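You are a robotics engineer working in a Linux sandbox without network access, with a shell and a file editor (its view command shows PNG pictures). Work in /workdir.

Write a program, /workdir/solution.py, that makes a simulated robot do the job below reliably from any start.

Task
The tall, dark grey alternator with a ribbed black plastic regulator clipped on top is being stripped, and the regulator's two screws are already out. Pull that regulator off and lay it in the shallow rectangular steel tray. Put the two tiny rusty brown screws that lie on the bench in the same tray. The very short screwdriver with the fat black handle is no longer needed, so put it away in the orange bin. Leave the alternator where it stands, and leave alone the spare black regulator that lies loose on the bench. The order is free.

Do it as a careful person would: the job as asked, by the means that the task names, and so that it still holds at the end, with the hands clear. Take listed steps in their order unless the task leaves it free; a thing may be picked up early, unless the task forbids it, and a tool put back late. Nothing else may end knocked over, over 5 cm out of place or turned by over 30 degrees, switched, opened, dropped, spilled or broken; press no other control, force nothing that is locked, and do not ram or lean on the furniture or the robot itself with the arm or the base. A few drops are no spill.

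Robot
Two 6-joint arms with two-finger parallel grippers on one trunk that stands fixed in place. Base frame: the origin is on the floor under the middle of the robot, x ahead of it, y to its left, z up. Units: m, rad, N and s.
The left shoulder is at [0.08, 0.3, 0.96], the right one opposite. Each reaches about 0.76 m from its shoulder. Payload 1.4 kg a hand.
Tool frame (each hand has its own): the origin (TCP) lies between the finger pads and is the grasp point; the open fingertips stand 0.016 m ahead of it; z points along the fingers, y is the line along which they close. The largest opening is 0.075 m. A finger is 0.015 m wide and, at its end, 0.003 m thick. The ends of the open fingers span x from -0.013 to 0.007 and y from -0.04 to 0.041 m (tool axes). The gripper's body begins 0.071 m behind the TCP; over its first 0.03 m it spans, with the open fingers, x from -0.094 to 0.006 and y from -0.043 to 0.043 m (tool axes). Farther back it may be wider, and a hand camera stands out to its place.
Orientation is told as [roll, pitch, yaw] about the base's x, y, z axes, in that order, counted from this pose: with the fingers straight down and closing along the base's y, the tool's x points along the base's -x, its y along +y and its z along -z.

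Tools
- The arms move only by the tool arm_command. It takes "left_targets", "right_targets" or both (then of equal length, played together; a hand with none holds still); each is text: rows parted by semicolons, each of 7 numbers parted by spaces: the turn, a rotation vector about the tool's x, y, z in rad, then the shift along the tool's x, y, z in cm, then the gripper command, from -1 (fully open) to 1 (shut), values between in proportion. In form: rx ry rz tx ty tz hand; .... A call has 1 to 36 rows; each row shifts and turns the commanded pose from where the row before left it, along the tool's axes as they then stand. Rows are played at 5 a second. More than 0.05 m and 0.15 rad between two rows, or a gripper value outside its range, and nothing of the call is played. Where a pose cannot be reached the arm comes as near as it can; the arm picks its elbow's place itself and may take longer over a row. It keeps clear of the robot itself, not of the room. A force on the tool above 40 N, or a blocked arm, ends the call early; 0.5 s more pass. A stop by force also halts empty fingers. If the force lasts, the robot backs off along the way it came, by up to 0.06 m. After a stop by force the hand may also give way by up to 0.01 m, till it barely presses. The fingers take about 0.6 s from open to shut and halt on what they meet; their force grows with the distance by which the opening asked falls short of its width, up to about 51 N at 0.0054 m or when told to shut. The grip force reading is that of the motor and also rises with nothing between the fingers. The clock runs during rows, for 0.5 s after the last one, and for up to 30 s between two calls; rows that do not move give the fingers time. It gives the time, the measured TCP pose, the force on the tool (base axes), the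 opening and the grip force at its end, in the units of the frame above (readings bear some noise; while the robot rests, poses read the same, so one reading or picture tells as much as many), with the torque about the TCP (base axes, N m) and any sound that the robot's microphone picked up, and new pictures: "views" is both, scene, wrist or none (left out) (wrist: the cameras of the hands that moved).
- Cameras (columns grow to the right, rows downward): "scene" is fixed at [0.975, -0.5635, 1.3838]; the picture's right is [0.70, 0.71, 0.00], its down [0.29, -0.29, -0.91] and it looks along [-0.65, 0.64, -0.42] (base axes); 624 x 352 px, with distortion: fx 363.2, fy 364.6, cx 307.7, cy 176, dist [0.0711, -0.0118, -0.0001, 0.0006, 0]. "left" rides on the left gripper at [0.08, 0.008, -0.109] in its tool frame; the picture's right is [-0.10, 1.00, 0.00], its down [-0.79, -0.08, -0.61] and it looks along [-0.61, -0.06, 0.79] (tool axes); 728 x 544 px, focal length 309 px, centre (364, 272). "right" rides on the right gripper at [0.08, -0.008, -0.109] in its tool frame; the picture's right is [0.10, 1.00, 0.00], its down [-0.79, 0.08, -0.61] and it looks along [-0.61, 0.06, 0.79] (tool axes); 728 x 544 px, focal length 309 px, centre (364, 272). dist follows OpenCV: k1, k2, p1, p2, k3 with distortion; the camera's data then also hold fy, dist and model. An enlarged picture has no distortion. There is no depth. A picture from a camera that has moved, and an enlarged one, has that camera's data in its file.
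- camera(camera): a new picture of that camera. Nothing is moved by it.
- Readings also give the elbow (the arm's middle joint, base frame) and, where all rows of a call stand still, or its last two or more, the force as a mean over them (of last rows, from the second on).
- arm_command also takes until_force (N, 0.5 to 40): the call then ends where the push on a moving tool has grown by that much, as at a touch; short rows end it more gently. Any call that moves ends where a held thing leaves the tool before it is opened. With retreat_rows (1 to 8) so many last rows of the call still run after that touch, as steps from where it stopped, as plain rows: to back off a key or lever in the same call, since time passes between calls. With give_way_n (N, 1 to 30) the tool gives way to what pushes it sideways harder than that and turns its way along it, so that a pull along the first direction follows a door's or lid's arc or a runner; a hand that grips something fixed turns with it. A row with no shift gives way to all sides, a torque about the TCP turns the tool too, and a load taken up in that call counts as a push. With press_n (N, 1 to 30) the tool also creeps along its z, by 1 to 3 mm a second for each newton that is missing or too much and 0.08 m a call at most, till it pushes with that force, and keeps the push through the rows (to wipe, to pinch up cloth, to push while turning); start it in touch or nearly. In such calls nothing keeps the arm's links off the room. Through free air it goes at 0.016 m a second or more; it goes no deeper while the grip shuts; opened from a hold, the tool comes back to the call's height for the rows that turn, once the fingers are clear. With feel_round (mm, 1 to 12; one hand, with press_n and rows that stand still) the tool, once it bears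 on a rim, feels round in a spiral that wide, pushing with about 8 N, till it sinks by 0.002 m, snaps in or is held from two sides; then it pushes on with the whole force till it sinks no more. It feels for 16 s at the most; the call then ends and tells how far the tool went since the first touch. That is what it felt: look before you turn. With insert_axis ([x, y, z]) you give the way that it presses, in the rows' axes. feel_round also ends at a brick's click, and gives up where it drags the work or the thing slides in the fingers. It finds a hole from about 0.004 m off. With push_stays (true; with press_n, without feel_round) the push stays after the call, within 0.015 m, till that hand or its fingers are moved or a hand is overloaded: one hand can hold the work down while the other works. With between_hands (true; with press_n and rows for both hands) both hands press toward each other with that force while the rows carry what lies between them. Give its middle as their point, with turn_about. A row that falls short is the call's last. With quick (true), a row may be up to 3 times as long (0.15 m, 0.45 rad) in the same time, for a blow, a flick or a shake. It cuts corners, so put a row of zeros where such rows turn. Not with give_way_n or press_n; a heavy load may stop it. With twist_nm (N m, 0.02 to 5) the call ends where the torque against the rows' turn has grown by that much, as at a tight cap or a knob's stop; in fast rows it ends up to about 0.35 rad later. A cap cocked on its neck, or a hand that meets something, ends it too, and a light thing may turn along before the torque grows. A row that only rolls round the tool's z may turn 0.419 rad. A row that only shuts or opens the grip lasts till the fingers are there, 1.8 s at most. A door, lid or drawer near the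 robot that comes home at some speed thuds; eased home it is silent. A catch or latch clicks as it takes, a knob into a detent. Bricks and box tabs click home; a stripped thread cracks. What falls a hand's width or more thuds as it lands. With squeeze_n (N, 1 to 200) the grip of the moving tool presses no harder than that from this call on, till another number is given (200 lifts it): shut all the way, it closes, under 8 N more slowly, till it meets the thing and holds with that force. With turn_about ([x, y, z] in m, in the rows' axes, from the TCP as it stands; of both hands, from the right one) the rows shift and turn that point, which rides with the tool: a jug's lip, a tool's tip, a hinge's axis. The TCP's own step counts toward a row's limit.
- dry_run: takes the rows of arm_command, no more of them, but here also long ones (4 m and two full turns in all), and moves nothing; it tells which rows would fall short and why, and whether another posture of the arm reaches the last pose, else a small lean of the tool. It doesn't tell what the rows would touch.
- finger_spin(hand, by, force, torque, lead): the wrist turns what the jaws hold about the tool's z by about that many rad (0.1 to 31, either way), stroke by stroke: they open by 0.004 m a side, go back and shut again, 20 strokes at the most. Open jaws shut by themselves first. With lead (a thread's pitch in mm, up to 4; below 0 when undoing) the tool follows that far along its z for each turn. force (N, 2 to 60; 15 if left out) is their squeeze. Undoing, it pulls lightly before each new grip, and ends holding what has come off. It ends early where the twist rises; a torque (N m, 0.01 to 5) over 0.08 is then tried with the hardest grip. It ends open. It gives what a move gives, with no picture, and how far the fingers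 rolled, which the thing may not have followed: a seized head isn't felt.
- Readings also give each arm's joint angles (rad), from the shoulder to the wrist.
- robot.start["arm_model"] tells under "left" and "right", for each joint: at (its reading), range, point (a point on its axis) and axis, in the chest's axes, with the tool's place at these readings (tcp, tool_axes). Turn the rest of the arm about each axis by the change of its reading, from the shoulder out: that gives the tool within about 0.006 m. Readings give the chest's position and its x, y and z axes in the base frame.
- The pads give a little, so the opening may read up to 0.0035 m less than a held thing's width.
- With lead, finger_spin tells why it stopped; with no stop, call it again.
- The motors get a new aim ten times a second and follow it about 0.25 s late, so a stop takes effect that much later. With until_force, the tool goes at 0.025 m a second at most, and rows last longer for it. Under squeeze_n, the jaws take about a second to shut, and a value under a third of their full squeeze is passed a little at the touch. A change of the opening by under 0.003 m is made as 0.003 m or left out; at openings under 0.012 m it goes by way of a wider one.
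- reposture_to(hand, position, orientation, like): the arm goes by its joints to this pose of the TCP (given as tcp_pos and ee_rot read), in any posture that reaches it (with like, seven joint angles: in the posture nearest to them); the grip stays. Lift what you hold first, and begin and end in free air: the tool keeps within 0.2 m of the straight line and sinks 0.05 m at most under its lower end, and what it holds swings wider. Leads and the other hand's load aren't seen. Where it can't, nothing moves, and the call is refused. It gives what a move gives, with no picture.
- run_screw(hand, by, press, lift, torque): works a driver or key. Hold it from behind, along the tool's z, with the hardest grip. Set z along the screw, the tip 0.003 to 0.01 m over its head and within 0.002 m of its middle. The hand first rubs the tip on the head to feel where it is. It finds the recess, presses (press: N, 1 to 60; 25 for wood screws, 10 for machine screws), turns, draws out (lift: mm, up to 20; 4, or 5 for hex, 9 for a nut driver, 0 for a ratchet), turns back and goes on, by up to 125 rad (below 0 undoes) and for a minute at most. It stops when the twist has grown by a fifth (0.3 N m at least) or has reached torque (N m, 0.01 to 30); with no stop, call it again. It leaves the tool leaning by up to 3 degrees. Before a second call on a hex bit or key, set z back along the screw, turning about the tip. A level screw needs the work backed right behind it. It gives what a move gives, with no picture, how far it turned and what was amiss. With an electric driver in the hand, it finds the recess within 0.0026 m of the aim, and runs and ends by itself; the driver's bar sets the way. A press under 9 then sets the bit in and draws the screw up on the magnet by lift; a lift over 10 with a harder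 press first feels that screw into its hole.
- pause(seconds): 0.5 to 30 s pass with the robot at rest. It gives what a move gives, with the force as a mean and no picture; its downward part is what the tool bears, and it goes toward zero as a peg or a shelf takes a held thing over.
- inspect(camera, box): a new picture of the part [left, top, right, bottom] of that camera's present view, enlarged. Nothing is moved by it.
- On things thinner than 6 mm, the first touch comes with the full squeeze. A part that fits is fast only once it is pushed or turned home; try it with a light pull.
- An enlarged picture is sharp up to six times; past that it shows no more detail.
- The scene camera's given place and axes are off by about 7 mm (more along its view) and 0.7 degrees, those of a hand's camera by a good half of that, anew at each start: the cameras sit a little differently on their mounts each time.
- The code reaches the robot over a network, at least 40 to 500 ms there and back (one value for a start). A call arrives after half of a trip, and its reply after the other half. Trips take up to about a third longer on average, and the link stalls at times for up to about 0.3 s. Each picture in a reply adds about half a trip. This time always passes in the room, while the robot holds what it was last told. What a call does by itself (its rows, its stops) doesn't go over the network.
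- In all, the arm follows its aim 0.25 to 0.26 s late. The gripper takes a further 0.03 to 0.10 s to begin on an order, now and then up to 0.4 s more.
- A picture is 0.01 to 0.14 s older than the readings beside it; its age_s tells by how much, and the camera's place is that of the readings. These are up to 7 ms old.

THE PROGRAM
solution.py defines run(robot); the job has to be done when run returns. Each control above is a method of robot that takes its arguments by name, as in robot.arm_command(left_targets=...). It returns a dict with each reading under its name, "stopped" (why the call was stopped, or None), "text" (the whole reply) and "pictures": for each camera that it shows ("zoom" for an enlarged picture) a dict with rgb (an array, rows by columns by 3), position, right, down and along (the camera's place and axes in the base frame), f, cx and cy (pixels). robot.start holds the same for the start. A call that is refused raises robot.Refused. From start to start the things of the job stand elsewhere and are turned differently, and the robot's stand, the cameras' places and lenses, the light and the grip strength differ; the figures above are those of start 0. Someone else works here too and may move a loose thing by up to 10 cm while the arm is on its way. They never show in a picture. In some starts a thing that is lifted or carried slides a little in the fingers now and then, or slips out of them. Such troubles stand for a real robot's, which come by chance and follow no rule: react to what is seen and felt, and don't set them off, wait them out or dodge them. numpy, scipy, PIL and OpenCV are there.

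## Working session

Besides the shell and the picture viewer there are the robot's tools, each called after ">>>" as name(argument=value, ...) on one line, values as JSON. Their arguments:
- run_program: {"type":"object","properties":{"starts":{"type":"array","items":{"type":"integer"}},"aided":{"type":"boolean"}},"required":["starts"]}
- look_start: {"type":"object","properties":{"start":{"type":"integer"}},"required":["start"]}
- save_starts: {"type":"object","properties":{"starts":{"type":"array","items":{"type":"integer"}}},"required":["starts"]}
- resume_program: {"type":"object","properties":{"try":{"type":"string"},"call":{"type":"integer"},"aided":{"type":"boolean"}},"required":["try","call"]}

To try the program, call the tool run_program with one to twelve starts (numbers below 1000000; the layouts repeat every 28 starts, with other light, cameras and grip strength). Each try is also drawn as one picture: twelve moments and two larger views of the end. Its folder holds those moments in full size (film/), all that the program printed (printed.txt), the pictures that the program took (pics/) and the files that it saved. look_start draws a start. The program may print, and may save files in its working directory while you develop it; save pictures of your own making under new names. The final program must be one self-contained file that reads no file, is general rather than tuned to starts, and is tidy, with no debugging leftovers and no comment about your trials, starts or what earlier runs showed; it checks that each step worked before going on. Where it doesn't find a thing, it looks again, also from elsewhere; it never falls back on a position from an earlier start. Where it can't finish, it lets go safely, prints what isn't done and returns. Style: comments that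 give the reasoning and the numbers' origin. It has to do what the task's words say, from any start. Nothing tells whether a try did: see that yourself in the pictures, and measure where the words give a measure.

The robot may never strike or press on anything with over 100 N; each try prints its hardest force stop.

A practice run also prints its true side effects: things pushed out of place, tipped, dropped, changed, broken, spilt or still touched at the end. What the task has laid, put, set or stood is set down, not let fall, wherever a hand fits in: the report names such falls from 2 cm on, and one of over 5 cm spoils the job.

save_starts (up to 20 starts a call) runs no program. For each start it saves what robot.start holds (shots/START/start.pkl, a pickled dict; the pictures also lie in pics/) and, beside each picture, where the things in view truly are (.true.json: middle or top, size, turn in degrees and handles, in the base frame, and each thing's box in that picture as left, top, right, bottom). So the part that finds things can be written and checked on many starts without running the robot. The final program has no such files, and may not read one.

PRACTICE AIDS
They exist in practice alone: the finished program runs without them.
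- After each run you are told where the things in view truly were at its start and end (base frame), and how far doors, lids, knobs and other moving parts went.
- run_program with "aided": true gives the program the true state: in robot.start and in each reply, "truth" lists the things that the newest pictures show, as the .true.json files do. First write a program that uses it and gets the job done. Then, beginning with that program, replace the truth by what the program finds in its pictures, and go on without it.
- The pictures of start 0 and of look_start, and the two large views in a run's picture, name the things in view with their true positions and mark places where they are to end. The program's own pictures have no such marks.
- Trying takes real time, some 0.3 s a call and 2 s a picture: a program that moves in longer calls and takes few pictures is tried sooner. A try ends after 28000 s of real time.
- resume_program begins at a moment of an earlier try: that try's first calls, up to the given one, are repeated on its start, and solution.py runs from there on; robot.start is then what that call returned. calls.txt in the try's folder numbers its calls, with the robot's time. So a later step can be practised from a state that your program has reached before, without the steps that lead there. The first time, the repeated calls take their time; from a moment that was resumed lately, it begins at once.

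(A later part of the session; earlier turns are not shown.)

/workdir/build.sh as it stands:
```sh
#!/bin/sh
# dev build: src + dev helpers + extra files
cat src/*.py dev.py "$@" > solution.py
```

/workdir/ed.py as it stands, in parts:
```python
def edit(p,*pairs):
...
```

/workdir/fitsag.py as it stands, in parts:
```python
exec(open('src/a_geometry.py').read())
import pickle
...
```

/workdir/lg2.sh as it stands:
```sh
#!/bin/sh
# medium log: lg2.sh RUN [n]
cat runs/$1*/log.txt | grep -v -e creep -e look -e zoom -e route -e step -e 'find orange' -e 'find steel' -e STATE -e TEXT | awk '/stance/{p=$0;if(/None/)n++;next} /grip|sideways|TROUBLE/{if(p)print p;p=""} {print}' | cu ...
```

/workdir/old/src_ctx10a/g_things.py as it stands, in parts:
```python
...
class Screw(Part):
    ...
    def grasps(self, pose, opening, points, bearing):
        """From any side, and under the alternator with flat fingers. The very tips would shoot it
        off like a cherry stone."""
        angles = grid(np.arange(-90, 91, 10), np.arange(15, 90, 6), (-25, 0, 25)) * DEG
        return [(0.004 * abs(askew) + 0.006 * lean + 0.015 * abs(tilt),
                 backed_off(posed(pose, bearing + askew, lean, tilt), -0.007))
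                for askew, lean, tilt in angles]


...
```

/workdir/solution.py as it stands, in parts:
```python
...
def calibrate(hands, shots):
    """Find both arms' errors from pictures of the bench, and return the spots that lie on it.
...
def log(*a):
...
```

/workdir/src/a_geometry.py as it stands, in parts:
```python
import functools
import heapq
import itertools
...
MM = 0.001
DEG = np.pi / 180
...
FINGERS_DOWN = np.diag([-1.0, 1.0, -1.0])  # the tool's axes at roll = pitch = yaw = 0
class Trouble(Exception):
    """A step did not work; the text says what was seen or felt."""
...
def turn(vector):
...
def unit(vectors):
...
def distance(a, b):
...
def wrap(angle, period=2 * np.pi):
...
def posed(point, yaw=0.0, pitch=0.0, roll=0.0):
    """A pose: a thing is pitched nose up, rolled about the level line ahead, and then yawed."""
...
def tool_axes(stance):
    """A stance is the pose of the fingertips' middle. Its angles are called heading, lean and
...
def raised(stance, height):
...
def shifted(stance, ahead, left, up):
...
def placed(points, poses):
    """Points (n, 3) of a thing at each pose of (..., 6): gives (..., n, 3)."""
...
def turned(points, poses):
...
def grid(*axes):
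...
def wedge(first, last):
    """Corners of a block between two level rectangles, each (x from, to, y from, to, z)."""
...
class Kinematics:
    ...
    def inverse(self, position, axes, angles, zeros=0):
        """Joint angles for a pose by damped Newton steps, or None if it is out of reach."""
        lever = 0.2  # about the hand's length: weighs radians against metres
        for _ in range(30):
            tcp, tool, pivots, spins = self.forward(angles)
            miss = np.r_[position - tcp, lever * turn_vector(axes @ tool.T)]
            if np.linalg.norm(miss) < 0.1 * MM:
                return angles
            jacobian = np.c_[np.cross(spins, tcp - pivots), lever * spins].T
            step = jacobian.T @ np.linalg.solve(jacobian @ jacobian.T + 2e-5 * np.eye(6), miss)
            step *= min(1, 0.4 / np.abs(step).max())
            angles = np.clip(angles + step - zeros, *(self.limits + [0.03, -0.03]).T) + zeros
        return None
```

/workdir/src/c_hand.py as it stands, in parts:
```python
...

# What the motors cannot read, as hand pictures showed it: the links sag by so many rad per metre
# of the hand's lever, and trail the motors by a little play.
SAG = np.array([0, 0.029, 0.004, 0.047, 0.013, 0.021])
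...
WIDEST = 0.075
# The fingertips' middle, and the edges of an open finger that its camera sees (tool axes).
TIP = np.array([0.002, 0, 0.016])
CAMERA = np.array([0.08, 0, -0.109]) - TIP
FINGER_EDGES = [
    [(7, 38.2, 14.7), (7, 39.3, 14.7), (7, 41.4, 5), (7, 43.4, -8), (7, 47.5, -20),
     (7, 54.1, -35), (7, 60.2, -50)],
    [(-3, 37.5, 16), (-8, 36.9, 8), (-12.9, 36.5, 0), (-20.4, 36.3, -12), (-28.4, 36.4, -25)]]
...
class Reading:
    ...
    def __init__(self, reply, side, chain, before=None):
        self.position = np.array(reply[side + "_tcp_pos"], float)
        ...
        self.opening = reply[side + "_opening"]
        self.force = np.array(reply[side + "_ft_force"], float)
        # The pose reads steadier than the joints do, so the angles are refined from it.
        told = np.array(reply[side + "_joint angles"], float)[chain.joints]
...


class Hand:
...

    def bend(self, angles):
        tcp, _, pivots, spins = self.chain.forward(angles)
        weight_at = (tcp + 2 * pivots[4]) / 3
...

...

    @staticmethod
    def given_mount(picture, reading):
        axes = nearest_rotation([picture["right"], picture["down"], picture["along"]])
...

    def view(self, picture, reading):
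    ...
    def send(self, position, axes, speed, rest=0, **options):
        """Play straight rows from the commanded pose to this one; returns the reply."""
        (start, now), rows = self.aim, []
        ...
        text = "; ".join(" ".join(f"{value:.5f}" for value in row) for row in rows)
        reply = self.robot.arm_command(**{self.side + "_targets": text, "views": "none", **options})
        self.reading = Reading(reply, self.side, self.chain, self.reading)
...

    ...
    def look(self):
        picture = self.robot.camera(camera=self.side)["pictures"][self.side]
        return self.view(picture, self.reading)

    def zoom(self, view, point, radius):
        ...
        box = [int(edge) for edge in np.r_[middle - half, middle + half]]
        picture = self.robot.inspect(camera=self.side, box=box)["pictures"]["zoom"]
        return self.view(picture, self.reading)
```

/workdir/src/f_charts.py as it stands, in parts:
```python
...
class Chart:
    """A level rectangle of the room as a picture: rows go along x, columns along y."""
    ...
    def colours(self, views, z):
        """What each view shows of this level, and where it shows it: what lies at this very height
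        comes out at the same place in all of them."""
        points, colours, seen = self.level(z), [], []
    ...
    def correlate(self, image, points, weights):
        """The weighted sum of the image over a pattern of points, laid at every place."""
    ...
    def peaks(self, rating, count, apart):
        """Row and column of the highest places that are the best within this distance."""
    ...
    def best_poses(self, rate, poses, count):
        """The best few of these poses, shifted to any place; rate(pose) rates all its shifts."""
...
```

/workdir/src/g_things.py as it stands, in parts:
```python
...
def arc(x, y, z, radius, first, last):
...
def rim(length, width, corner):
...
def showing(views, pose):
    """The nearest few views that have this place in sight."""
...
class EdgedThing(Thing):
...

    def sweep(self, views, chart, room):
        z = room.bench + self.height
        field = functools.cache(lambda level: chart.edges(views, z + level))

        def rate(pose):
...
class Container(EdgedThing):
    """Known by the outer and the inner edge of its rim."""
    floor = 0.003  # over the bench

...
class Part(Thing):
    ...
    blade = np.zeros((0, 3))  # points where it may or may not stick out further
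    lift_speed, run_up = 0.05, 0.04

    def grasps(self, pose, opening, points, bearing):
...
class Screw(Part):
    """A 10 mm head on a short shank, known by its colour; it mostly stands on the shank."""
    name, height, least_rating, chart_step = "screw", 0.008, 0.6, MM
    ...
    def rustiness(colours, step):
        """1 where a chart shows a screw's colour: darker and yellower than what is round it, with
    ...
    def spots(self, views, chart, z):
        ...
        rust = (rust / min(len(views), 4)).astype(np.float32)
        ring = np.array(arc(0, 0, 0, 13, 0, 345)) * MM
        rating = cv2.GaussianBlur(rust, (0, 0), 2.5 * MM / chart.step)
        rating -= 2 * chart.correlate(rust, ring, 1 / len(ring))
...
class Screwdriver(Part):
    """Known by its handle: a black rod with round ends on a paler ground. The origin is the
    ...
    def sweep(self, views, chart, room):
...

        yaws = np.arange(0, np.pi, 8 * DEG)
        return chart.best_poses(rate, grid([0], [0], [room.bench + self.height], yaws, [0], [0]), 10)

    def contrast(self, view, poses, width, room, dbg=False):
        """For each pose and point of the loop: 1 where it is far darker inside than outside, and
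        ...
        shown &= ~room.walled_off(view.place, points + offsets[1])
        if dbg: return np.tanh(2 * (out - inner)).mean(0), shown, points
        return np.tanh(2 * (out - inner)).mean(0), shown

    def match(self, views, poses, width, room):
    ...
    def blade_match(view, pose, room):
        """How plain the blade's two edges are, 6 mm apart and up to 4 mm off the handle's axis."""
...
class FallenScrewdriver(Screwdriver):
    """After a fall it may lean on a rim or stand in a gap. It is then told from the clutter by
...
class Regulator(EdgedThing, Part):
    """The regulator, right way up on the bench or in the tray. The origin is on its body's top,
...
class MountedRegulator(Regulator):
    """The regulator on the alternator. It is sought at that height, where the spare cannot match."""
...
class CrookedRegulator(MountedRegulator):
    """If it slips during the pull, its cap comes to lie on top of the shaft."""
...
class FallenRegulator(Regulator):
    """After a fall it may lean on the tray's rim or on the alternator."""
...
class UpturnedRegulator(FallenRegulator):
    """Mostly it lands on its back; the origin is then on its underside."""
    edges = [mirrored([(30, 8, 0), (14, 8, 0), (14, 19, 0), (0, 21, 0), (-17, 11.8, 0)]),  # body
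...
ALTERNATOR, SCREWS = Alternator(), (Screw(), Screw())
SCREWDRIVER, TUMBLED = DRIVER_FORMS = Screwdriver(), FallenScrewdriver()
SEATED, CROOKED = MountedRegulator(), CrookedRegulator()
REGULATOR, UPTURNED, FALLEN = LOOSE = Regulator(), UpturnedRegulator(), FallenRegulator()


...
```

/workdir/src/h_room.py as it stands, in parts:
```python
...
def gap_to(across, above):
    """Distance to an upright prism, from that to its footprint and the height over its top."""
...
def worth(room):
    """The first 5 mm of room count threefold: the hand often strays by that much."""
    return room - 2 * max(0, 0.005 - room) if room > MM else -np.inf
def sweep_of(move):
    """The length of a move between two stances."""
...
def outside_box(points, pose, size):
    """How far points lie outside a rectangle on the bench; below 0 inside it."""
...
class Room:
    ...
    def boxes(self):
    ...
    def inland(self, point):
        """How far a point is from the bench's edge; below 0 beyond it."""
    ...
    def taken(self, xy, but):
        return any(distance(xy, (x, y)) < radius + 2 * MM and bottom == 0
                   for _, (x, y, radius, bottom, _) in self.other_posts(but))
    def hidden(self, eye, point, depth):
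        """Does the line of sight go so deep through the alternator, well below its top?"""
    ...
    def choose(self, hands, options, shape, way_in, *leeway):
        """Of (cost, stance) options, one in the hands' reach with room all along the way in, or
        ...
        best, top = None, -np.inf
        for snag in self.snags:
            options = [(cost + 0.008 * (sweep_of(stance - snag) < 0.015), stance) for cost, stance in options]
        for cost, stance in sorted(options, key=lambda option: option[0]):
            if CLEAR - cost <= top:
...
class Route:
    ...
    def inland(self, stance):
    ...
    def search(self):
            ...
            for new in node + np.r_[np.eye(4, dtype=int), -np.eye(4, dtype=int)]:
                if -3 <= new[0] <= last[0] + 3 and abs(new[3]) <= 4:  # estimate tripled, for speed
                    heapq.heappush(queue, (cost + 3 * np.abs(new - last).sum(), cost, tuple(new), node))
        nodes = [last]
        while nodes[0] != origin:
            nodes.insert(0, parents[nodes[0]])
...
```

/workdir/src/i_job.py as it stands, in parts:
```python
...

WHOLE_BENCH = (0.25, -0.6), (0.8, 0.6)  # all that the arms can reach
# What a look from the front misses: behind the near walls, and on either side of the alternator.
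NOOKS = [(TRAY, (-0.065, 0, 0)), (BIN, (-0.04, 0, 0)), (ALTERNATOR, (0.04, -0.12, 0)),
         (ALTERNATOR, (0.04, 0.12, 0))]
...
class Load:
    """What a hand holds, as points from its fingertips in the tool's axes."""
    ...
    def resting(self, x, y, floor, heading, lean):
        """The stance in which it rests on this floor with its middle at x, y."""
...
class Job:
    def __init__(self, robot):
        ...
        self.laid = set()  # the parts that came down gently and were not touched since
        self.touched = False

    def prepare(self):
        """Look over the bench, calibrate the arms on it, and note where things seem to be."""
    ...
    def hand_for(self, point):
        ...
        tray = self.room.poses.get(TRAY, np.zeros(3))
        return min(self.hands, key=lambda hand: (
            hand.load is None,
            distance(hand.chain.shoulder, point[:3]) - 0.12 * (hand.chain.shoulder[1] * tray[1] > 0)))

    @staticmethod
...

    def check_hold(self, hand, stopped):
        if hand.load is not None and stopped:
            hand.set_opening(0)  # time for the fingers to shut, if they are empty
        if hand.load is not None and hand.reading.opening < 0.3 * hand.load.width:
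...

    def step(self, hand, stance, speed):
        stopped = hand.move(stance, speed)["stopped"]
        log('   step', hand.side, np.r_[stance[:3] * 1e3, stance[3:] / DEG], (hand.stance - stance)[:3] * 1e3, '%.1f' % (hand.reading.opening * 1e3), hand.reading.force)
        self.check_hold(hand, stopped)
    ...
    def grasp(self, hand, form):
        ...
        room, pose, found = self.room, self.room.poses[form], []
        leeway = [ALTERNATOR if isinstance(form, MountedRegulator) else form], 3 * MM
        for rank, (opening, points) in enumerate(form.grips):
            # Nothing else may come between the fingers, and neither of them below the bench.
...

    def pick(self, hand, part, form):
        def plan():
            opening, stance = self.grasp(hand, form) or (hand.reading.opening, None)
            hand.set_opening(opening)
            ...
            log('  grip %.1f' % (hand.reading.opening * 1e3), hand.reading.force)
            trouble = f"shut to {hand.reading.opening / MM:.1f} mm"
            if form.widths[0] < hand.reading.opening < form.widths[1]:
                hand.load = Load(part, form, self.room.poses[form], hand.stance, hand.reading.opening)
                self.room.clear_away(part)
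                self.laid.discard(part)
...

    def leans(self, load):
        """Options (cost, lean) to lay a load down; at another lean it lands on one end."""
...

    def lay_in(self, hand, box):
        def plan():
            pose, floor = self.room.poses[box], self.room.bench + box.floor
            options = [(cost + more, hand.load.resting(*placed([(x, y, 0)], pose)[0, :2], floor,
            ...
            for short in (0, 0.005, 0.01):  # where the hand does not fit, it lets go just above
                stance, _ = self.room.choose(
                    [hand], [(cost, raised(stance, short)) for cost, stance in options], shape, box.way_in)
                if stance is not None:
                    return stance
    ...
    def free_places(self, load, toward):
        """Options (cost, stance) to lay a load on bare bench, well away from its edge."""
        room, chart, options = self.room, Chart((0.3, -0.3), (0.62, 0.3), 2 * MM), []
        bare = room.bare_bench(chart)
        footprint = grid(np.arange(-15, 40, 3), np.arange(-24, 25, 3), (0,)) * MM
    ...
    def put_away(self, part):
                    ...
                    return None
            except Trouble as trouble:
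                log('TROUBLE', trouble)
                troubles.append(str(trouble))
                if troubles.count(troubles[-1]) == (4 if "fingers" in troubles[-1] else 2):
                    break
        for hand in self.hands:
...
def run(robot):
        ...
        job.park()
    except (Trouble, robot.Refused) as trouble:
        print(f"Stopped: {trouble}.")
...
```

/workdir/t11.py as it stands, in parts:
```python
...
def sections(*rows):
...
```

>>> resume_program(try="044_start105", call=52)

```text
start 105: the program ran to its end; ended at 236 s after 72 calls; force stops 0; side effects: none; picture: runs/063_start105/film.png
truly, at the start (base frame, m): worn regulator middle [0.498, 0.036, 1.022], turned -78.0 degrees; steel parts tray top [0.51, -0.125, 0.883], turned 0.0 degrees; regulator screw middle [0.404, -0.078, 0.886], turned -27.0 degrees; steel parts tray middle [0.51, -0.125, 0.891], turned 0.0 degrees; stubby screwdriver middle [0.545, 0.237, 0.896], turned -90.0 degrees; orange parts bin middle [0.49, -0.25, 0.915], turned 0.0 degrees; red test lead middle [0.401, 0.185, 0.831]; black test lead middle [0.401, 0.154, 0.806]; red tool tin middle [0.471, 0.413, 0.892], turned -19.0 degrees; cross bit middle [0.463, 0.424, 0.89], turned -105.0 degrees; red test probe middle [0.434, 0.151, 0.885], turned -22.0 degrees; cross-peen hammer middle [0.46, -0.535, 0.894], turned -102.0 degrees; flat bit middle [0.501, 0.407, 0.89], turned -117.0 degrees; multimeter dial middle [0.553, 0.312, 0.915], turned to 0.0 degrees (shut -100.0, open 100.0); red tin lid middle [0.491, 0.469, 0.892], turned to 180.0 degrees (shut 0.0, open 180.0); digital multimeter middle [0.562, 0.313, 0.901], turned -86.0 degrees
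truly, at the end (base frame, m): worn regulator middle [0.499, 0.034, 1.022], turned -75.0 degrees; steel parts tray top [0.51, -0.125, 0.883], turned 0.0 degrees; regulator screw middle [0.481, -0.136, 0.888], turned 170.0 degrees; steel parts tray middle [0.51, -0.125, 0.891], turned 0.0 degrees; regulator screw middle [0.416, -0.13, 0.886], turned 169.0 degrees; stubby screwdriver middle [0.545, 0.237, 0.896], turned -90.0 degrees; orange parts bin middle [0.49, -0.25, 0.915], turned 0.0 degrees; red tool tin middle [0.471, 0.413, 0.892], turned -19.0 degrees; cross bit middle [0.463, 0.424, 0.89], turned -105.0 degrees; cross-peen hammer middle [0.46, -0.535, 0.894], turned -102.0 degrees; red test probe middle [0.434, 0.151, 0.885], turned -22.0 degrees; multimeter dial middle [0.553, 0.312, 0.915], turned to 0.0 degrees (shut -100.0, open 100.0); flat bit middle [0.501, 0.407, 0.89], turned -117.0 degrees; red test lead middle [0.401, 0.185, 0.831]; digital multimeter middle [0.562, 0.313, 0.901], turned -86.0 degrees; red tin lid middle [0.491, 0.469, 0.892], turned to 180.0 degrees (shut 0.0, open 180.0)
truly, parts that move: multimeter dial turns from -100 (shut) to 100 (open) degrees: 0 at the start, 0 to 0 on the way, 0 at the end; red tin lid turns from 0 (shut) to 180 (open) degrees: 180 at the start, 180 to 180 on the way, 180 at the end; wrench socket turns from 0 (shut) to 360 (open) degrees: 0 at the start, 0 to 0 on the way, 0 at the end; small bench drawer slides from 0 (shut) to 320 (open) mm: 0 at the start, 0 to 0 on the way, 0 at the end
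['044_start105', '52', 'S0']
None
```

>>> resume_program(try="044_start105", call=28)

```text
start 105: the program ran to its end; ended at 202 s after 78 calls; force stops 0; side effects: none; picture: runs/064_start105/film.png
truly, at the start (base frame, m): worn regulator middle [0.498, 0.036, 1.022], turned -78.0 degrees; steel parts tray top [0.51, -0.125, 0.883], turned 0.0 degrees; regulator screw middle [0.404, -0.078, 0.886], turned -27.0 degrees; steel parts tray middle [0.51, -0.125, 0.891], turned 0.0 degrees; stubby screwdriver middle [0.545, 0.237, 0.896], turned -90.0 degrees; orange parts bin middle [0.49, -0.25, 0.915], turned 0.0 degrees; red test lead middle [0.401, 0.185, 0.831]; black test lead middle [0.401, 0.154, 0.806]; red tool tin middle [0.471, 0.413, 0.892], turned -19.0 degrees; cross bit middle [0.463, 0.424, 0.89], turned -105.0 degrees; red test probe middle [0.434, 0.151, 0.885], turned -22.0 degrees; cross-peen hammer middle [0.46, -0.535, 0.894], turned -102.0 degrees; flat bit middle [0.501, 0.407, 0.89], turned -117.0 degrees; multimeter dial middle [0.553, 0.312, 0.915], turned to 0.0 degrees (shut -100.0, open 100.0); red tin lid middle [0.491, 0.469, 0.892], turned to 180.0 degrees (shut 0.0, open 180.0); digital multimeter middle [0.562, 0.313, 0.901], turned -86.0 degrees
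truly, at the end (base frame, m): worn regulator middle [0.498, 0.036, 1.022], turned -78.0 degrees; steel parts tray top [0.51, -0.125, 0.883], turned 0.0 degrees; regulator screw middle [0.481, -0.141, 0.888], turned -60.0 degrees; steel parts tray middle [0.51, -0.125, 0.891], turned 0.0 degrees; regulator screw middle [0.416, -0.13, 0.886], turned 169.0 degrees; stubby screwdriver middle [0.545, 0.237, 0.896], turned -90.0 degrees; orange parts bin middle [0.49, -0.25, 0.915], turned 0.0 degrees; red tool tin middle [0.471, 0.413, 0.892], turned -19.0 degrees; cross bit middle [0.463, 0.424, 0.89], turned -105.0 degrees; red test probe middle [0.434, 0.151, 0.885], turned -22.0 degrees; cross-peen hammer middle [0.46, -0.535, 0.894], turned -102.0 degrees; multimeter dial middle [0.553, 0.312, 0.915], turned to 0.0 degrees (shut -100.0, open 100.0); flat bit middle [0.501, 0.407, 0.89], turned -117.0 degrees; red test lead middle [0.401, 0.185, 0.831]; digital multimeter middle [0.562, 0.313, 0.901], turned -86.0 degrees; red tin lid middle [0.491, 0.469, 0.892], turned to 180.0 degrees (shut 0.0, open 180.0)
truly, parts that move: multimeter dial turns from -100 (shut) to 100 (open) degrees: 0 at the start, 0 to 0 on the way, 0 at the end; red tin lid turns from 0 (shut) to 180 (open) degrees: 180 at the start, 180 to 180 on the way, 180 at the end; wrench socket turns from 0 (shut) to 360 (open) degrees: 0 at the start, 0 to 0 on the way, 0 at the end; small bench drawer slides from 0 (shut) to 320 (open) mm: 0 at the start, 0 to 0 on the way, 0 at the end
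['044_start105', '18', 'S0', 'aim', 'right', '386.1', '-87.6', '914.9', '33.1', '39', '0']
None
```

```bash
cd /workdir && for r in 062 063 064; do ./lg2.sh $r 14 110; done; python t51.py 062 063 064
```

```text
RES ['057_start123', '18', 'S0']
== screw
  find screw 3 1.29 [466 -53 885] [0 0 0] | 1.17 [469 -51 881] [0 0 0] | 0.22 [599 -75 881] [0 0 0]
  find screw 1 1.37 [471 -50 881] [0 0 0] | 1.36 [468 -52 885] [0 0 0] | 0.21 [524 -62 881] [0 0 0]
  stance right (array([465. , -53.6, 878.6,  31.3,  21. ,   0. ]), 'room 9.7')
   sideways 0.2
  grip 8.7 [2.5 2.  5.6]
   lift [-2.5  0.5 -3.8] 8.7 [-4.4 -2.4 -2.1]
== screw
  find screw 3 1.23 [ 511 -141  885] [0 0 0] | 1.05 [ 514 -140  881] [0 0 0] | 0.35 [622 -78 885] [0 0 0]
RES ['044_start105', '52', 'S0']
== screw
  find screw 3 0.98 [478 -13 889] [0 0 0] | 0.76 [481 -12 885] [0 0 0] | 0.37 [568 -77 889] [0 0 0]
== screw
  find screw 3 1.14 [457  -9 885] [0 0 0] | 0.92 [454 -11 889] [0 0 0] | 0.43 [624  27 889] [0 0 0]
  stance right (array([463.5,  -7.1, 885.6,  16.3,  87. ,   0. ]), 'room 3.6')
  grip 12.2 [-1.6 -2.   2.1]
   lift [ 2.4 -1.8 -5.7] 12.2 [ 4.4  1.7 -5.2]
== screw
  find screw 3 1.36 [ 481 -136  885] [0 0 0] | 1.32 [ 479 -137  889] [0 0 0] | 0.41 [625  22 885] [0 0 0]
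RES ['044_start105', '18', 'S0', 'aim', 'right', '386.1', '-87.6', '914.9', '33.1', '39', '0']
== screw
  find screw 3 0.82 [470 -12 885] [0 0 0] | 0.80 [467 -14 889] [0 0 0] | 0.34 [490  63 889] [0 0 0]
  find screw 6 0.77 [470 -12 885] [0 0 0] | 0.67 [467 -14 889] [0 0 0] | 0.44 [578 -75 889] [0 0 0]
== screw
  find screw 3 1.24 [450  -8 885] [0 0 0] | 1.15 [449 -10 889] [0 0 0] | 0.40 [611  30 885] [0 0 0]
  stance right (array([456.2,  -7.3, 885.6,   6.8,  81. ,   0. ]), 'room 5.3')
  grip 8.8 [-1.2 -0.9  1.2]
   lift [ 2.3  0.3 -2.1] 8.8 [ 2.2  2.1 -3.1]
== screw
  find screw 3 1.36 [ 480 -141  885] [0 0 0] | 1.32 [ 478 -142  889] [0 0 0] | 0.47 [578 -73 889] [0 0 0]
```

View /workdir/v/a.png

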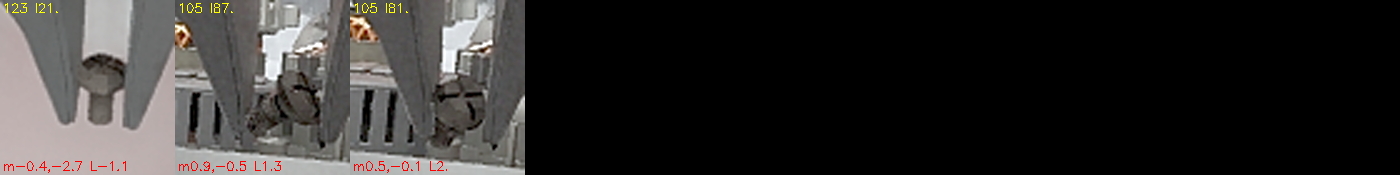

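```bash
cd /workdir
cat > final.sh <<'EOF'
#!/bin/sh
# final build: src without its log lines
cat src/*.py | grep -v '^ *log(' > solution.py
EOF
chmod +x final.sh; ./final.sh; python -m pyflakes solution.py 2>&1 | head -3; python -m pycodestyle --version 2>&1 | head -1
grep -n '.\{101,\}' src/*.py | grep -v ' log(' | cut -c5-
python - <<'EOF'
import ast,re,collections
s=open('/workdir/solution.py').read();t=ast.parse(s);w=collections.Counter(re.findall(r'\w+',s))
names={n.name for n in ast.walk(t) if isinstance(n,(ast.FunctionDef,ast.ClassDef))}|{n.id for n in ast.walk(t) if isinstance(n,ast.Name) and isinstance(n.ctx,ast.Store)}|{n.attr for n in ast.walk(t) if isinstance(n,ast.Attribute) and isinstance(n.ctx,ast.Store)}|{n.arg for n in ast.walk(t) if isinstance(n,ast.arg)}
print([n for n in names if w[n]<2])
for f in ast.walk(t):
    if isinstance(f,ast.FunctionDef):
        st={n.id for n in ast.walk(f) if isinstance(n,ast.Name) and isinstance(n.ctx,ast.Store)}|{a.arg for a in f.args.args}
        ld={n.id for n in ast.walk(f) if isinstance(n,ast.Name) and isinstance(n.ctx,ast.Load)}
        u=st-ld-{'_','self'}
        if u: print(f.name,u)
EOF
```

```text
python3.13: No module named pyflakes
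python3.13: No module named pycodestyle
a_geometry.py:56:    return turn([0, 0, stance[3]]) @ turn([stance[5], 0, 0]) @ turn([0, -stance[4], 0]) @ FINGERS_DOWN
c_hand.py:24:    fingers = [wedge(*pair) * [1, side, 1] for pair in zip(sections, sections[1:]) for side in (1, -1)]
c_hand.py:175:            lead = np.clip(self.aim[0] + stride - self.reading.position, -0.009, (0.009, 0.009, 0.02))
f_charts.py:66:        return [np.r_[self.xy[i, j], poses[best[i, j]][2:]] for i, j in self.peaks(rating, count, 0.01)]
g_things.py:62:            best = showing([view for view in views if not room.hidden(view.place, pose, 0.012)], pose)
g_things.py:124:        aside = [posed(point, *pose[3:]) for point in placed(grid((-7, 7), (-7, 7), (0,)) * MM, pose)]
g_things.py:209:    places = [(0.1 * abs(x + 0.047) + 0.1 * abs(abs(y) - 0.02) + 0.004 * abs(heading), x, y, heading)
g_things.py:237:        rust = sum(self.rustiness(colour, chart.step) * shown for colour, shown in zip(colours, seen))
g_things.py:242:        return [(posed((*chart.xy[i, j], z)), rating[i, j]) for i, j in chart.peaks(rating, 10, 0.006)]
g_things.py:248:        for askew, lean, tilt in grid(np.arange(-90, 91, 10), np.arange(15, 90, 6), (-25, 0, 25)) * DEG:
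g_things.py:257:    handle's middle, and x points to the blade. That is hard to see, so both ends get room for it."""
g_things.py:271:                    + [(share, 0, side) for side in (-1, 1) for share in np.linspace(-0.9, 0.9, 15)])
g_things.py:285:        return chart.best_poses(rate, grid([0], [0], [room.bench + self.height], yaws, [0], [0]), 10)
g_things.py:322:        return max(both, key=lambda p: sum(self.blade_match(view, p, room) for view in views)), rating
g_things.py:334:        """What looked like it in the first pictures, beside itself, is a shadow or another thing."""
g_things.py:350:            ray = unit(point - min((view.place for view in views), key=lambda eye: distance(eye, point)))
g_things.py:352:                np.arange(-24, 25, 8) * MM, np.arange(0, 180, 18) * DEG, np.arange(-72, 91, 18) * DEG)])
g_things.py:399:    """The regulator on the alternator. It is sought at that height, where the spare cannot match."""
h_room.py:12:    return np.hypot(np.maximum(across, 0), np.maximum(above, 0)) + np.minimum(np.maximum(across, above), 0)
h_room.py:66:            self.posts[thing].append((x, y, radius, bottom, top + max(0, z - self.bench - thing.height)))
h_room.py:73:        return [(thing, post) for thing in self.posts if thing not in but for post in self.posts[thing]]
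h_room.py:100:        """0 if this eye has a free view of a point and what is round it; 1 or more if it has none."""
h_room.py:120:        gaps += [gap_to(np.abs(outside_box(points, self.poses[box], box.size) + 1.5 * MM) - 1.5 * MM,
h_room.py:136:            options = [(cost + 0.008 * (sweep_of(stance - snag) < 0.015), stance) for cost, stance in options]
h_room.py:209:                cost += max(0, stance[2] - self.ends[:, 2].max(), 0.03 - 3 * self.inland(stance)) / 0.01
h_room.py:212:                    heapq.heappush(queue, (cost + 3 * np.abs(new - last).sum(), cost, tuple(new), node))
i_job.py:29:        self.body, blade = (self.origin + turned(p, lined_up) @ axes for p in (form.body, form.blade))
i_job.py:57:        spots = calibrate(self.hands, [(hand, *shot) for hand in self.hands for shot in shots[hand]])
i_job.py:81:            distance(hand.chain.shoulder, point[:3]) - 0.12 * (hand.chain.shoulder[1] * tray[1] > 0)))
i_job.py:113:            if hand is not but and hand.load is None and distance(hand.stance[:3], hand.home[:3]) > 0.03:
i_job.py:271:            stance, merit = room.choose([hand], options, jaws, functools.partial(self.way_in, form), *leeway)
i_job.py:293:                hand.load = Load(part, form, self.room.poses[form], hand.stance, hand.reading.opening)
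i_job.py:317:            return shifted(stance, 0, -0.03 * np.sign(stance[5]), 0.01), shifted(stance, -0.028, 0, 0)
i_job.py:345:        lowest = [(points @ tool_axes(stance)[2]).min() for points in (hand.load.points, hand.load.body)]
i_job.py:360:        tips = [(abs(wrap(change, np.pi)), load.lean + change) for change in np.arange(-180, 180, 5) * DEG]
i_job.py:374:                    [hand], [(cost, raised(stance, short)) for cost, stance in options], shape, box.way_in)
i_job.py:390:            covered = 1 - chart.correlate(bare, footprint @ turn([0, 0, -heading]), 1 / len(footprint))
i_job.py:396:                    cost = (0.05 * covered[i, j] + 0.002 * abs(heading) + 0.3 * max(0, 0.03 - inland)
i_job.py:398:                    options += [(cost + 0.01 * abs(lean - load.lean), load.resting(*point, heading, lean))
['run', 'UPTURNED', 'FALLEN', 'TUMBLED', 'force']
doubt {'pose', 'room'}
fit {'room'}
candidates {'last'}
grasps {'opening', 'points'}
grasps {'bearing', 'opening', 'points'}
```

```bash
cd /workdir && cp -r src old/src_ctx10b && python - <<'EOF'
from ed import edit
edit('src/a_geometry.py','import functools\n','''"""Lays the alternator's regulator and two screws in the tray, and the screwdriver in the bin.

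Both hand cameras first look over the bench. The arms' readings are degrees off, so these pictures
also serve to calibrate them. Things are found by fitting their shapes to several pictures at once,
and are looked at again just before a hand goes in, as someone may have moved them. Each part is
worked in rounds of looking, gripping, carrying and laying down until it is seen in its place, so a
slip or a missed grip only costs a round.

Lengths are in metres and angles in radians, unless they are multiplied by MM or DEG. Costs are in
metres of room: a stance that costs 0.005 more than another is taken if it has 5 mm more room.
"""
import functools
''','''    return turn([0, 0, stance[3]]) @ turn([stance[5], 0, 0]) @ turn([0, -stance[4], 0]) @ FINGERS_DOWN
''','''    heading, lean, tilt = stance[3:]
    return turn([0, 0, heading]) @ turn([tilt, 0, 0]) @ turn([0, -lean, 0]) @ FINGERS_DOWN
''','''            step *= min(1, 0.4 / np.abs(step).max())
''','''            step *= min(1, 0.4 / np.abs(step).max())  # short steps keep to the arm's posture
''','''        """Joint angles for a pose by damped Newton steps, or None if it is out of reach."""''',
'''        """Joint angles for a pose by damped Newton steps, or None if it is out of reach. They keep
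        2 degrees from the joints' limits, which lie off by the errors of the joints' zeros."""''')
edit('src/c_hand.py','''# What the motors cannot read, as hand pictures showed it: the links sag by so many rad per metre
# of the hand's lever, and trail the motors by a little play.''','''# What the motors cannot read, measured with the hand cameras: at each joint the arm sags by so
# many rad per metre of the hand's lever, and trails the motor by a little play.''',
'''# The fingertips' middle, and the edges of an open finger that its camera sees (tool axes).
TIP = np.array([0.002, 0, 0.016])
CAMERA = np.array([0.08, 0, -0.109]) - TIP
FINGER_EDGES''','''TIP = np.array([0.002, 0, 0.016])  # the fingertips' middle in tool axes
CAMERA = np.array([0.08, 0, -0.109]) - TIP
# The edges of an open finger that its camera sees, in mm along the tool's axes.
FINGER_EDGES''',
'''    fingers = [wedge(*pair) * [1, side, 1] for pair in zip(sections, sections[1:]) for side in (1, -1)]
''','''    fingers = [wedge(*pair) * [1, side, 1]
               for pair in itertools.pairwise(sections) for side in (1, -1)]
''','''            lead = np.clip(self.aim[0] + stride - self.reading.position, -0.009, (0.009, 0.009, 0.02))
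''','''            lead = self.aim[0] + stride - self.reading.position
            lead = np.clip(lead, -0.009, (0.009, 0.009, 0.02))
''','''        self.force = np.array(reply[side + "_ft_force"], float)
''','''        self.force = np.array(reply[side + "_ft_force"], float)  # log(
''','''    def bend(self, angles):
''','''    def call(self, control, **arguments):
        try:
            return getattr(self.robot, control)(**arguments)
        except self.robot.Refused as refusal:
            raise Trouble(f"{control} was refused: {refusal}") from refusal

    def bend(self, angles):
        """How far each joint truly stands from its reading, but for the play."""
''','''        reply = self.robot.arm_command(**{self.side + "_targets": text, "views": "none", **options})''',
'''        reply = self.call("arm_command", **{self.side + "_targets": text, "views": "none", **options})'''.replace('''        reply = self.call("arm_command", **{self.side + "_targets": text, "views": "none", **options})''','''        options = {self.side + "_targets": text, "views": "none", **options}
        reply = self.call("arm_command", **options)'''),
'''self.robot.camera(camera=self.side)''','''self.call("camera", camera=self.side)''',
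'''self.robot.inspect(camera=self.side, box=box)''','''self.call("inspect", camera=self.side, box=box)''',
'''        """Play straight rows from the commanded pose to this one; returns the reply."""''',
'''        """Play straight rows from the commanded pose to this one; returns the reply. A row lasts
        0.2 s and turns by two thirds of what is allowed; a call has 36 rows at most."""''')
edit('src/f_charts.py','''        return [np.r_[self.xy[i, j], poses[best[i, j]][2:]] for i, j in self.peaks(rating, count, 0.01)]''',
'''        return [np.r_[self.xy[i, j], poses[best[i, j]][2:]]
                for i, j in self.peaks(rating, count, 0.01)]''',
'''        comes out at the same place in all of them."""''','''        comes out at the same place in all of them. Beyond 46 cm a pixel is too coarse (1.5 mm)."""''')
edit('src/g_things.py','''            best = showing([view for view in views if not room.hidden(view.place, pose, 0.012)], pose)
''','''            best = showing([v for v in views if not room.hidden(v.place, pose, 0.012)], pose)
''','''        aside = [posed(point, *pose[3:]) for point in placed(grid((-7, 7), (-7, 7), (0,)) * MM, pose)]
''','''        aside = [posed(at, *pose[3:]) for at in placed(grid((-7, 7), (-7, 7), (0,)) * MM, pose)]
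''','''    places = [(0.1 * abs(x + 0.047) + 0.1 * abs(abs(y) - 0.02) + 0.004 * abs(heading), x, y, heading)
''','''    places = [(0.1 * (abs(x + 0.047) + abs(abs(y) - 0.02)) + 0.004 * abs(heading), x, y, heading)
''','''        rust = sum(self.rustiness(colour, chart.step) * shown for colour, shown in zip(colours, seen))
''','''        rust = sum(self.rustiness(c, chart.step) * shown for c, shown in zip(colours, seen))
''','''        return [(posed((*chart.xy[i, j], z)), rating[i, j]) for i, j in chart.peaks(rating, 10, 0.006)]
''','''        return [(posed((*chart.xy[i, j], z)), rating[i, j])
                for i, j in chart.peaks(rating, 10, 0.006)]
''','''        ring = np.array(arc(0, 0, 0, 13, 0, 345)) * MM
''','''        ring = np.array(arc(0, 0, 0, 13, 0, 345)) * MM  # larger brown things reach out to here
''','''        for askew, lean, tilt in grid(np.arange(-90, 91, 10), np.arange(15, 90, 6), (-25, 0, 25)) * DEG:
''','''        angles = grid(np.arange(-90, 91, 10), np.arange(15, 90, 6), (-25, 0, 25)) * DEG
        for askew, lean, tilt in angles:
''','''    handle's middle, and x points to the blade. That is hard to see, so both ends get room for it."""
''','''    handle's middle; x points to the blade. That is hard to see, so both ends get room for it."""
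''','''                    + [(share, 0, side) for side in (-1, 1) for share in np.linspace(-0.9, 0.9, 15)])
''','''                    + [(at, 0, side) for side in (-1, 1) for at in np.linspace(-0.9, 0.9, 15)])
''','''        yaws = np.arange(0, np.pi, 8 * DEG)
        return chart.best_poses(rate, grid([0], [0], [room.bench + self.height], yaws, [0], [0]), 10)
''','''        poses = [posed((0, 0, room.bench + self.height), yaw) for yaw in np.arange(0, 180, 8) * DEG]
        return chart.best_poses(rate, poses, 10)
''','''        return max(both, key=lambda p: sum(self.blade_match(view, p, room) for view in views)), rating
''','''        return max(both, key=lambda p: sum(self.blade_match(v, p, room) for v in views)), rating
''','''        """What looked like it in the first pictures, beside itself, is a shadow or another thing."""
''','''        """Whatever else looked like it in the first pictures is a shadow or another thing."""
''','''            ray = unit(point - min((view.place for view in views), key=lambda eye: distance(eye, point)))
            poses = np.array([posed(point + way * ray, yaw, pitch) for way, yaw, pitch in grid(
                np.arange(-24, 25, 8) * MM, np.arange(0, 180, 18) * DEG, np.arange(-72, 91, 18) * DEG)])
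''','''            ray = unit(point - min(views, key=lambda view: distance(view.place, point)).place)
            trials = grid(np.arange(-24, 25, 8), np.arange(0, 180, 18), np.arange(-72, 91, 18))
            poses = np.array([posed(point + way * ray, yaw, pitch)
                              for way, yaw, pitch in trials * (MM, DEG, DEG)])
''','''    """The regulator on the alternator. It is sought at that height, where the spare cannot match."""
''','''    """The regulator on the alternator. At that height the spare one cannot match."""
''','def contrast(self, view, poses, width, room, dbg=False):','def contrast(self, view, poses, width, room):',
'''        if dbg: return np.tanh(2 * (out - inner)).mean(0), shown, points
''','','''    """Mostly it lands on its back; the origin is then on its underside."""''','''    """It may land on its back; the origin is then on its underside."""''',
'''    """A 10 mm head on a short shank, known by its colour; it mostly stands on the shank."""''','''    """A 10 mm head on a short shank, known by its colour; it stands on the shank or lies."""''',
'''SCREWDRIVER, TUMBLED = DRIVER_FORMS = Screwdriver(), FallenScrewdriver()
SEATED, CROOKED = MountedRegulator(), CrookedRegulator()
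REGULATOR, UPTURNED, FALLEN = LOOSE = Regulator(), UpturnedRegulator(), FallenRegulator()
''','''SCREWDRIVER, REGULATOR = Screwdriver(), Regulator()
SEATED, CROOKED = MountedRegulator(), CrookedRegulator()
# The forms in which one and the same thing may turn up.
DRIVER_FORMS = SCREWDRIVER, FallenScrewdriver()
LOOSE = REGULATOR, UpturnedRegulator(), FallenRegulator()
''','''    def sweep(self, views, chart, room):
        z = room.bench + self.height
''','''    def sweep(self, views, chart, room):
        """The outline is laid over the charts' edges, in layers of 6 mm, at every place and yaw."""
        z = room.bench + self.height
''','''    """Known by the outer and the inner edge of its rim."""
''','''    """Known by the outer and the inner edge of its rim; the measures are in mm."""
''','''    lift_speed, run_up = 0.05, 0.04
''','''    lift_speed, run_up = 0.05, 0.04  # the way in begins clear of the thickest part, the handle
''')
edit('src/h_room.py','''    return np.hypot(np.maximum(across, 0), np.maximum(above, 0)) + np.minimum(np.maximum(across, above), 0)
''','''    inside = np.minimum(np.maximum(across, above), 0)
    return np.hypot(np.maximum(across, 0), np.maximum(above, 0)) + inside
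''','''    """The first 5 mm of room count threefold: the hand often strays by that much."""''','''    """The first 5 mm of room count threefold, as friction alone may use them up."""''',
'''            self.posts[thing].append((x, y, radius, bottom, top + max(0, z - self.bench - thing.height)))
''','''            rise = max(0, z - self.bench - thing.height)
            self.posts[thing].append((x, y, radius, bottom, top + rise))
''','''        return [(thing, post) for thing in self.posts if thing not in but for post in self.posts[thing]]
''','''        return [(thing, post) for thing, posts in self.posts.items() if thing not in but
                for post in posts]
''','''        """0 if this eye has a free view of a point and what is round it; 1 or more if it has none."""
''','''        """0 if this eye has a free view of a point and what is round it; about 1 if it has none."""
''','''        gaps += [gap_to(np.abs(outside_box(points, self.poses[box], box.size) + 1.5 * MM) - 1.5 * MM,
                        height - box.height) for box in self.boxes()]
''','''        wall = 1.5 * MM  # half its thickness
        gaps += [gap_to(np.abs(outside_box(points, self.poses[box], box.size) + wall) - wall,
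                        height - box.height) for box in self.boxes()]
''','''        for snag in self.snags:
            options = [(cost + 0.008 * (sweep_of(stance - snag) < 0.015), stance) for cost, stance in options]
''','''        for snag in self.snags:  # what did not work is not tried the same way again
            options = [(cost + 0.008 * (sweep_of(stance - snag) < 0.015), stance)
                       for cost, stance in options]
''','''                cost += max(0, stance[2] - self.ends[:, 2].max(), 0.03 - 3 * self.inland(stance)) / 0.01
''','''                rise = stance[2] - self.ends[:, 2].max()
                cost += max(0, rise, 0.03 - 3 * self.inland(stance)) / 0.01
''','''                if -3 <= new[0] <= last[0] + 3 and abs(new[3]) <= 4:  # estimate tripled, for speed
                    heapq.heappush(queue, (cost + 3 * np.abs(new - last).sum(), cost, tuple(new), node))
''','''                if -3 <= new[0] <= last[0] + 3 and abs(new[3]) <= 4:
                    estimate = 3 * np.abs(new - last).sum()  # tripled, for speed
                    heapq.heappush(queue, (cost + estimate, cost, tuple(new), node))
''','''        return any(distance(xy, (x, y)) < radius + 2 * MM and bottom == 0''','''        """Does another thing stand on the bench here?"""
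        return any(distance(xy, (x, y)) < radius + 2 * MM and bottom == 0''')
edit('src/i_job.py','''        self.body, blade = (self.origin + turned(p, lined_up) @ axes for p in (form.body, form.blade))
''','''        self.body, blade = (self.origin + turned(points, lined_up) @ axes
                            for points in (form.body, form.blade))
''','''        spots = calibrate(self.hands, [(hand, *shot) for hand in self.hands for shot in shots[hand]])
''','''        spots = calibrate(self.hands, [(hand, *shot) for hand in shots for shot in shots[hand]])
''','''        return min(self.hands, key=lambda hand: (
            hand.load is None,
            distance(hand.chain.shoulder, point[:3]) - 0.12 * (hand.chain.shoulder[1] * tray[1] > 0)))
''','''
        def way(shoulder):
            return distance(shoulder, point[:3]) - 0.12 * (shoulder[1] * tray[1] > 0)

        return min(self.hands, key=lambda hand: (hand.load is None, way(hand.chain.shoulder)))
''','''            if hand is not but and hand.load is None and distance(hand.stance[:3], hand.home[:3]) > 0.03:
''','''            away = distance(hand.stance[:3], hand.home[:3]) > 0.03
            if away and hand is not but and hand.load is None:
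''','''            stance, merit = room.choose([hand], options, jaws, functools.partial(self.way_in, form), *leeway)
''','''            stance, merit = room.choose([hand], options, jaws, way_in, *leeway)
''','''        leeway = [ALTERNATOR if isinstance(form, MountedRegulator) else form], 3 * MM
''','''        way_in = functools.partial(self.way_in, form)
        leeway = [ALTERNATOR if isinstance(form, MountedRegulator) else form], 3 * MM
''','''            trouble = f"shut to {hand.reading.opening / MM:.1f} mm"
            if form.widths[0] < hand.reading.opening < form.widths[1]:
                hand.load = Load(part, form, self.room.poses[form], hand.stance, hand.reading.opening)
''','''            width = hand.reading.opening
            trouble = f"shut to {width / MM:.1f} mm"
            if form.widths[0] < width < form.widths[1]:
                hand.load = Load(part, form, self.room.poses[form], hand.stance, width)
''','''            return shifted(stance, 0, -0.03 * np.sign(stance[5]), 0.01), shifted(stance, -0.028, 0, 0)
''','''            return (shifted(stance, 0, -0.03 * np.sign(stance[5]), 0.01),
                    shifted(stance, -0.028, 0, 0))
''','''        lowest = [(points @ tool_axes(stance)[2]).min() for points in (hand.load.points, hand.load.body)]
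''','''        lowest = [(p @ tool_axes(stance)[2]).min() for p in (hand.load.points, hand.load.body)]
''','''        tips = [(abs(wrap(change, np.pi)), load.lean + change) for change in np.arange(-180, 180, 5) * DEG]
''','''        tips = [(abs(wrap(change, np.pi)), load.lean + change)
                for change in np.arange(-180, 180, 5) * DEG]
''','''                stance, _ = self.room.choose(
                    [hand], [(cost, raised(stance, short)) for cost, stance in options], shape, box.way_in)
''','''                higher = [(cost, raised(stance, short)) for cost, stance in options]
                stance, _ = self.room.choose([hand], higher, shape, box.way_in)
''','''        room, chart, options = self.room, Chart((0.3, -0.3), (0.62, 0.3), 2 * MM), []
''','''        room, chart, options = self.room, Chart(*SHARED_BENCH, 2 * MM), []
''','''WHOLE_BENCH = (0.25, -0.6), (0.8, 0.6)  # all that the arms can reach
''','''WHOLE_BENCH = (0.25, -0.6), (0.8, 0.6)  # all that the arms can reach
SHARED_BENCH = (0.3, -0.3), (0.62, 0.3)  # what both of them can
''','''            covered = 1 - chart.correlate(bare, footprint @ turn([0, 0, -heading]), 1 / len(footprint))
''','''            pattern = footprint @ turn([0, 0, -heading])
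            covered = 1 - chart.correlate(bare, pattern, 1 / len(pattern))
''','''                    cost = (0.05 * covered[i, j] + 0.002 * abs(heading) + 0.3 * max(0, 0.03 - inland)
                            + 0.05 * distance(point[:2], toward[:2]))
                    options += [(cost + 0.01 * abs(lean - load.lean), load.resting(*point, heading, lean))
''','''                    cost = (0.05 * covered[i, j] + 0.002 * abs(heading)
                            + 0.3 * max(0, 0.03 - inland) + 0.05 * distance(point[:2], toward[:2]))
                    options += [(cost + 0.01 * abs(lean - load.lean),
                                 load.resting(*point, heading, lean))
''','''    except (Trouble, robot.Refused) as trouble:''','''    except Trouble as trouble:''',
'''    def leans(self, load):''','''    @staticmethod
    def leans(load):''',
'''        self.touched = False

    def prepare''','''        self.touched = False  # has a hand gone for a part in this round?

    def prepare''',
'''    def check_hold(self, hand, stopped):
''','''    def check_hold(self, hand, stopped):
        """The fingers go on shutting when a load slips out, so the opening tells of it."""
''','''    def step(self, hand, stance, speed):
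''','''    def step(self, hand, stance, speed):
        """One straight move; sag and friction leave the hand 22 mm off at the worst."""
''','''    def pick(self, hand, part, form):
''','''    def pick(self, hand, part, form):
        """Grip and lift a part; the opening shows whether the fingers have it."""
''','''    def lay_in(self, hand, box):
''','''    def lay_in(self, hand, box):
        """Set the load down at the place in the container that has the most room."""
''','''                troubles.append(str(trouble))
''','''                troubles.append(str(trouble))
                # A grip can be tried another way; other trouble that comes twice will stay.
''')
edit('final.sh',"grep -v '^ *log('","grep -v -e '^ *log(' -e '# log($'")
EOF
./final.sh; grep -n '.\{101,\}' solution.py; grep -n -e 'log(' -e TUMBLED -e 'FALLEN\b' -e UPTURNED solution.py | grep -v 'np\.log'; python -c "import solution"; grep -n -B3 -A1 '^# ------' solution.py | grep -c '' ; grep -n 'TUMBLED\|UPTURNED\|FALLEN' dev.py exp_*.py | head
```

```text
59
```

```bash
cd /workdir && python - <<'EOF'
import glob
fs=sorted(glob.glob('src/*.py'))
for i,f in enumerate(fs):
    s=open(f).read().strip('\n')+'\n'
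    open(f,'w').write(('\n\n' if i else '')+s)
EOF
./final.sh; python - <<'EOF'
import re
s=open('/workdir/solution.py').read()
print(len(s.split('\n')),'lines;',len(re.findall(r'\n{4,}',s)),'triple blanks;',[m for m in re.findall(r'[^\n]\n\n(# -----[^\n]*|class [^\n]*|def [^\n]*)',s) if not m.startswith('x')])
EOF
./build.sh; python -c "import solution"
```

```text
1882 lines; 0 triple blanks; ['def turn(vector):', 'def edge_field(grey, blur):', 'def features(view):', 'class Chart:', 'def mirrored(half):', 'class Part(Thing):']
```

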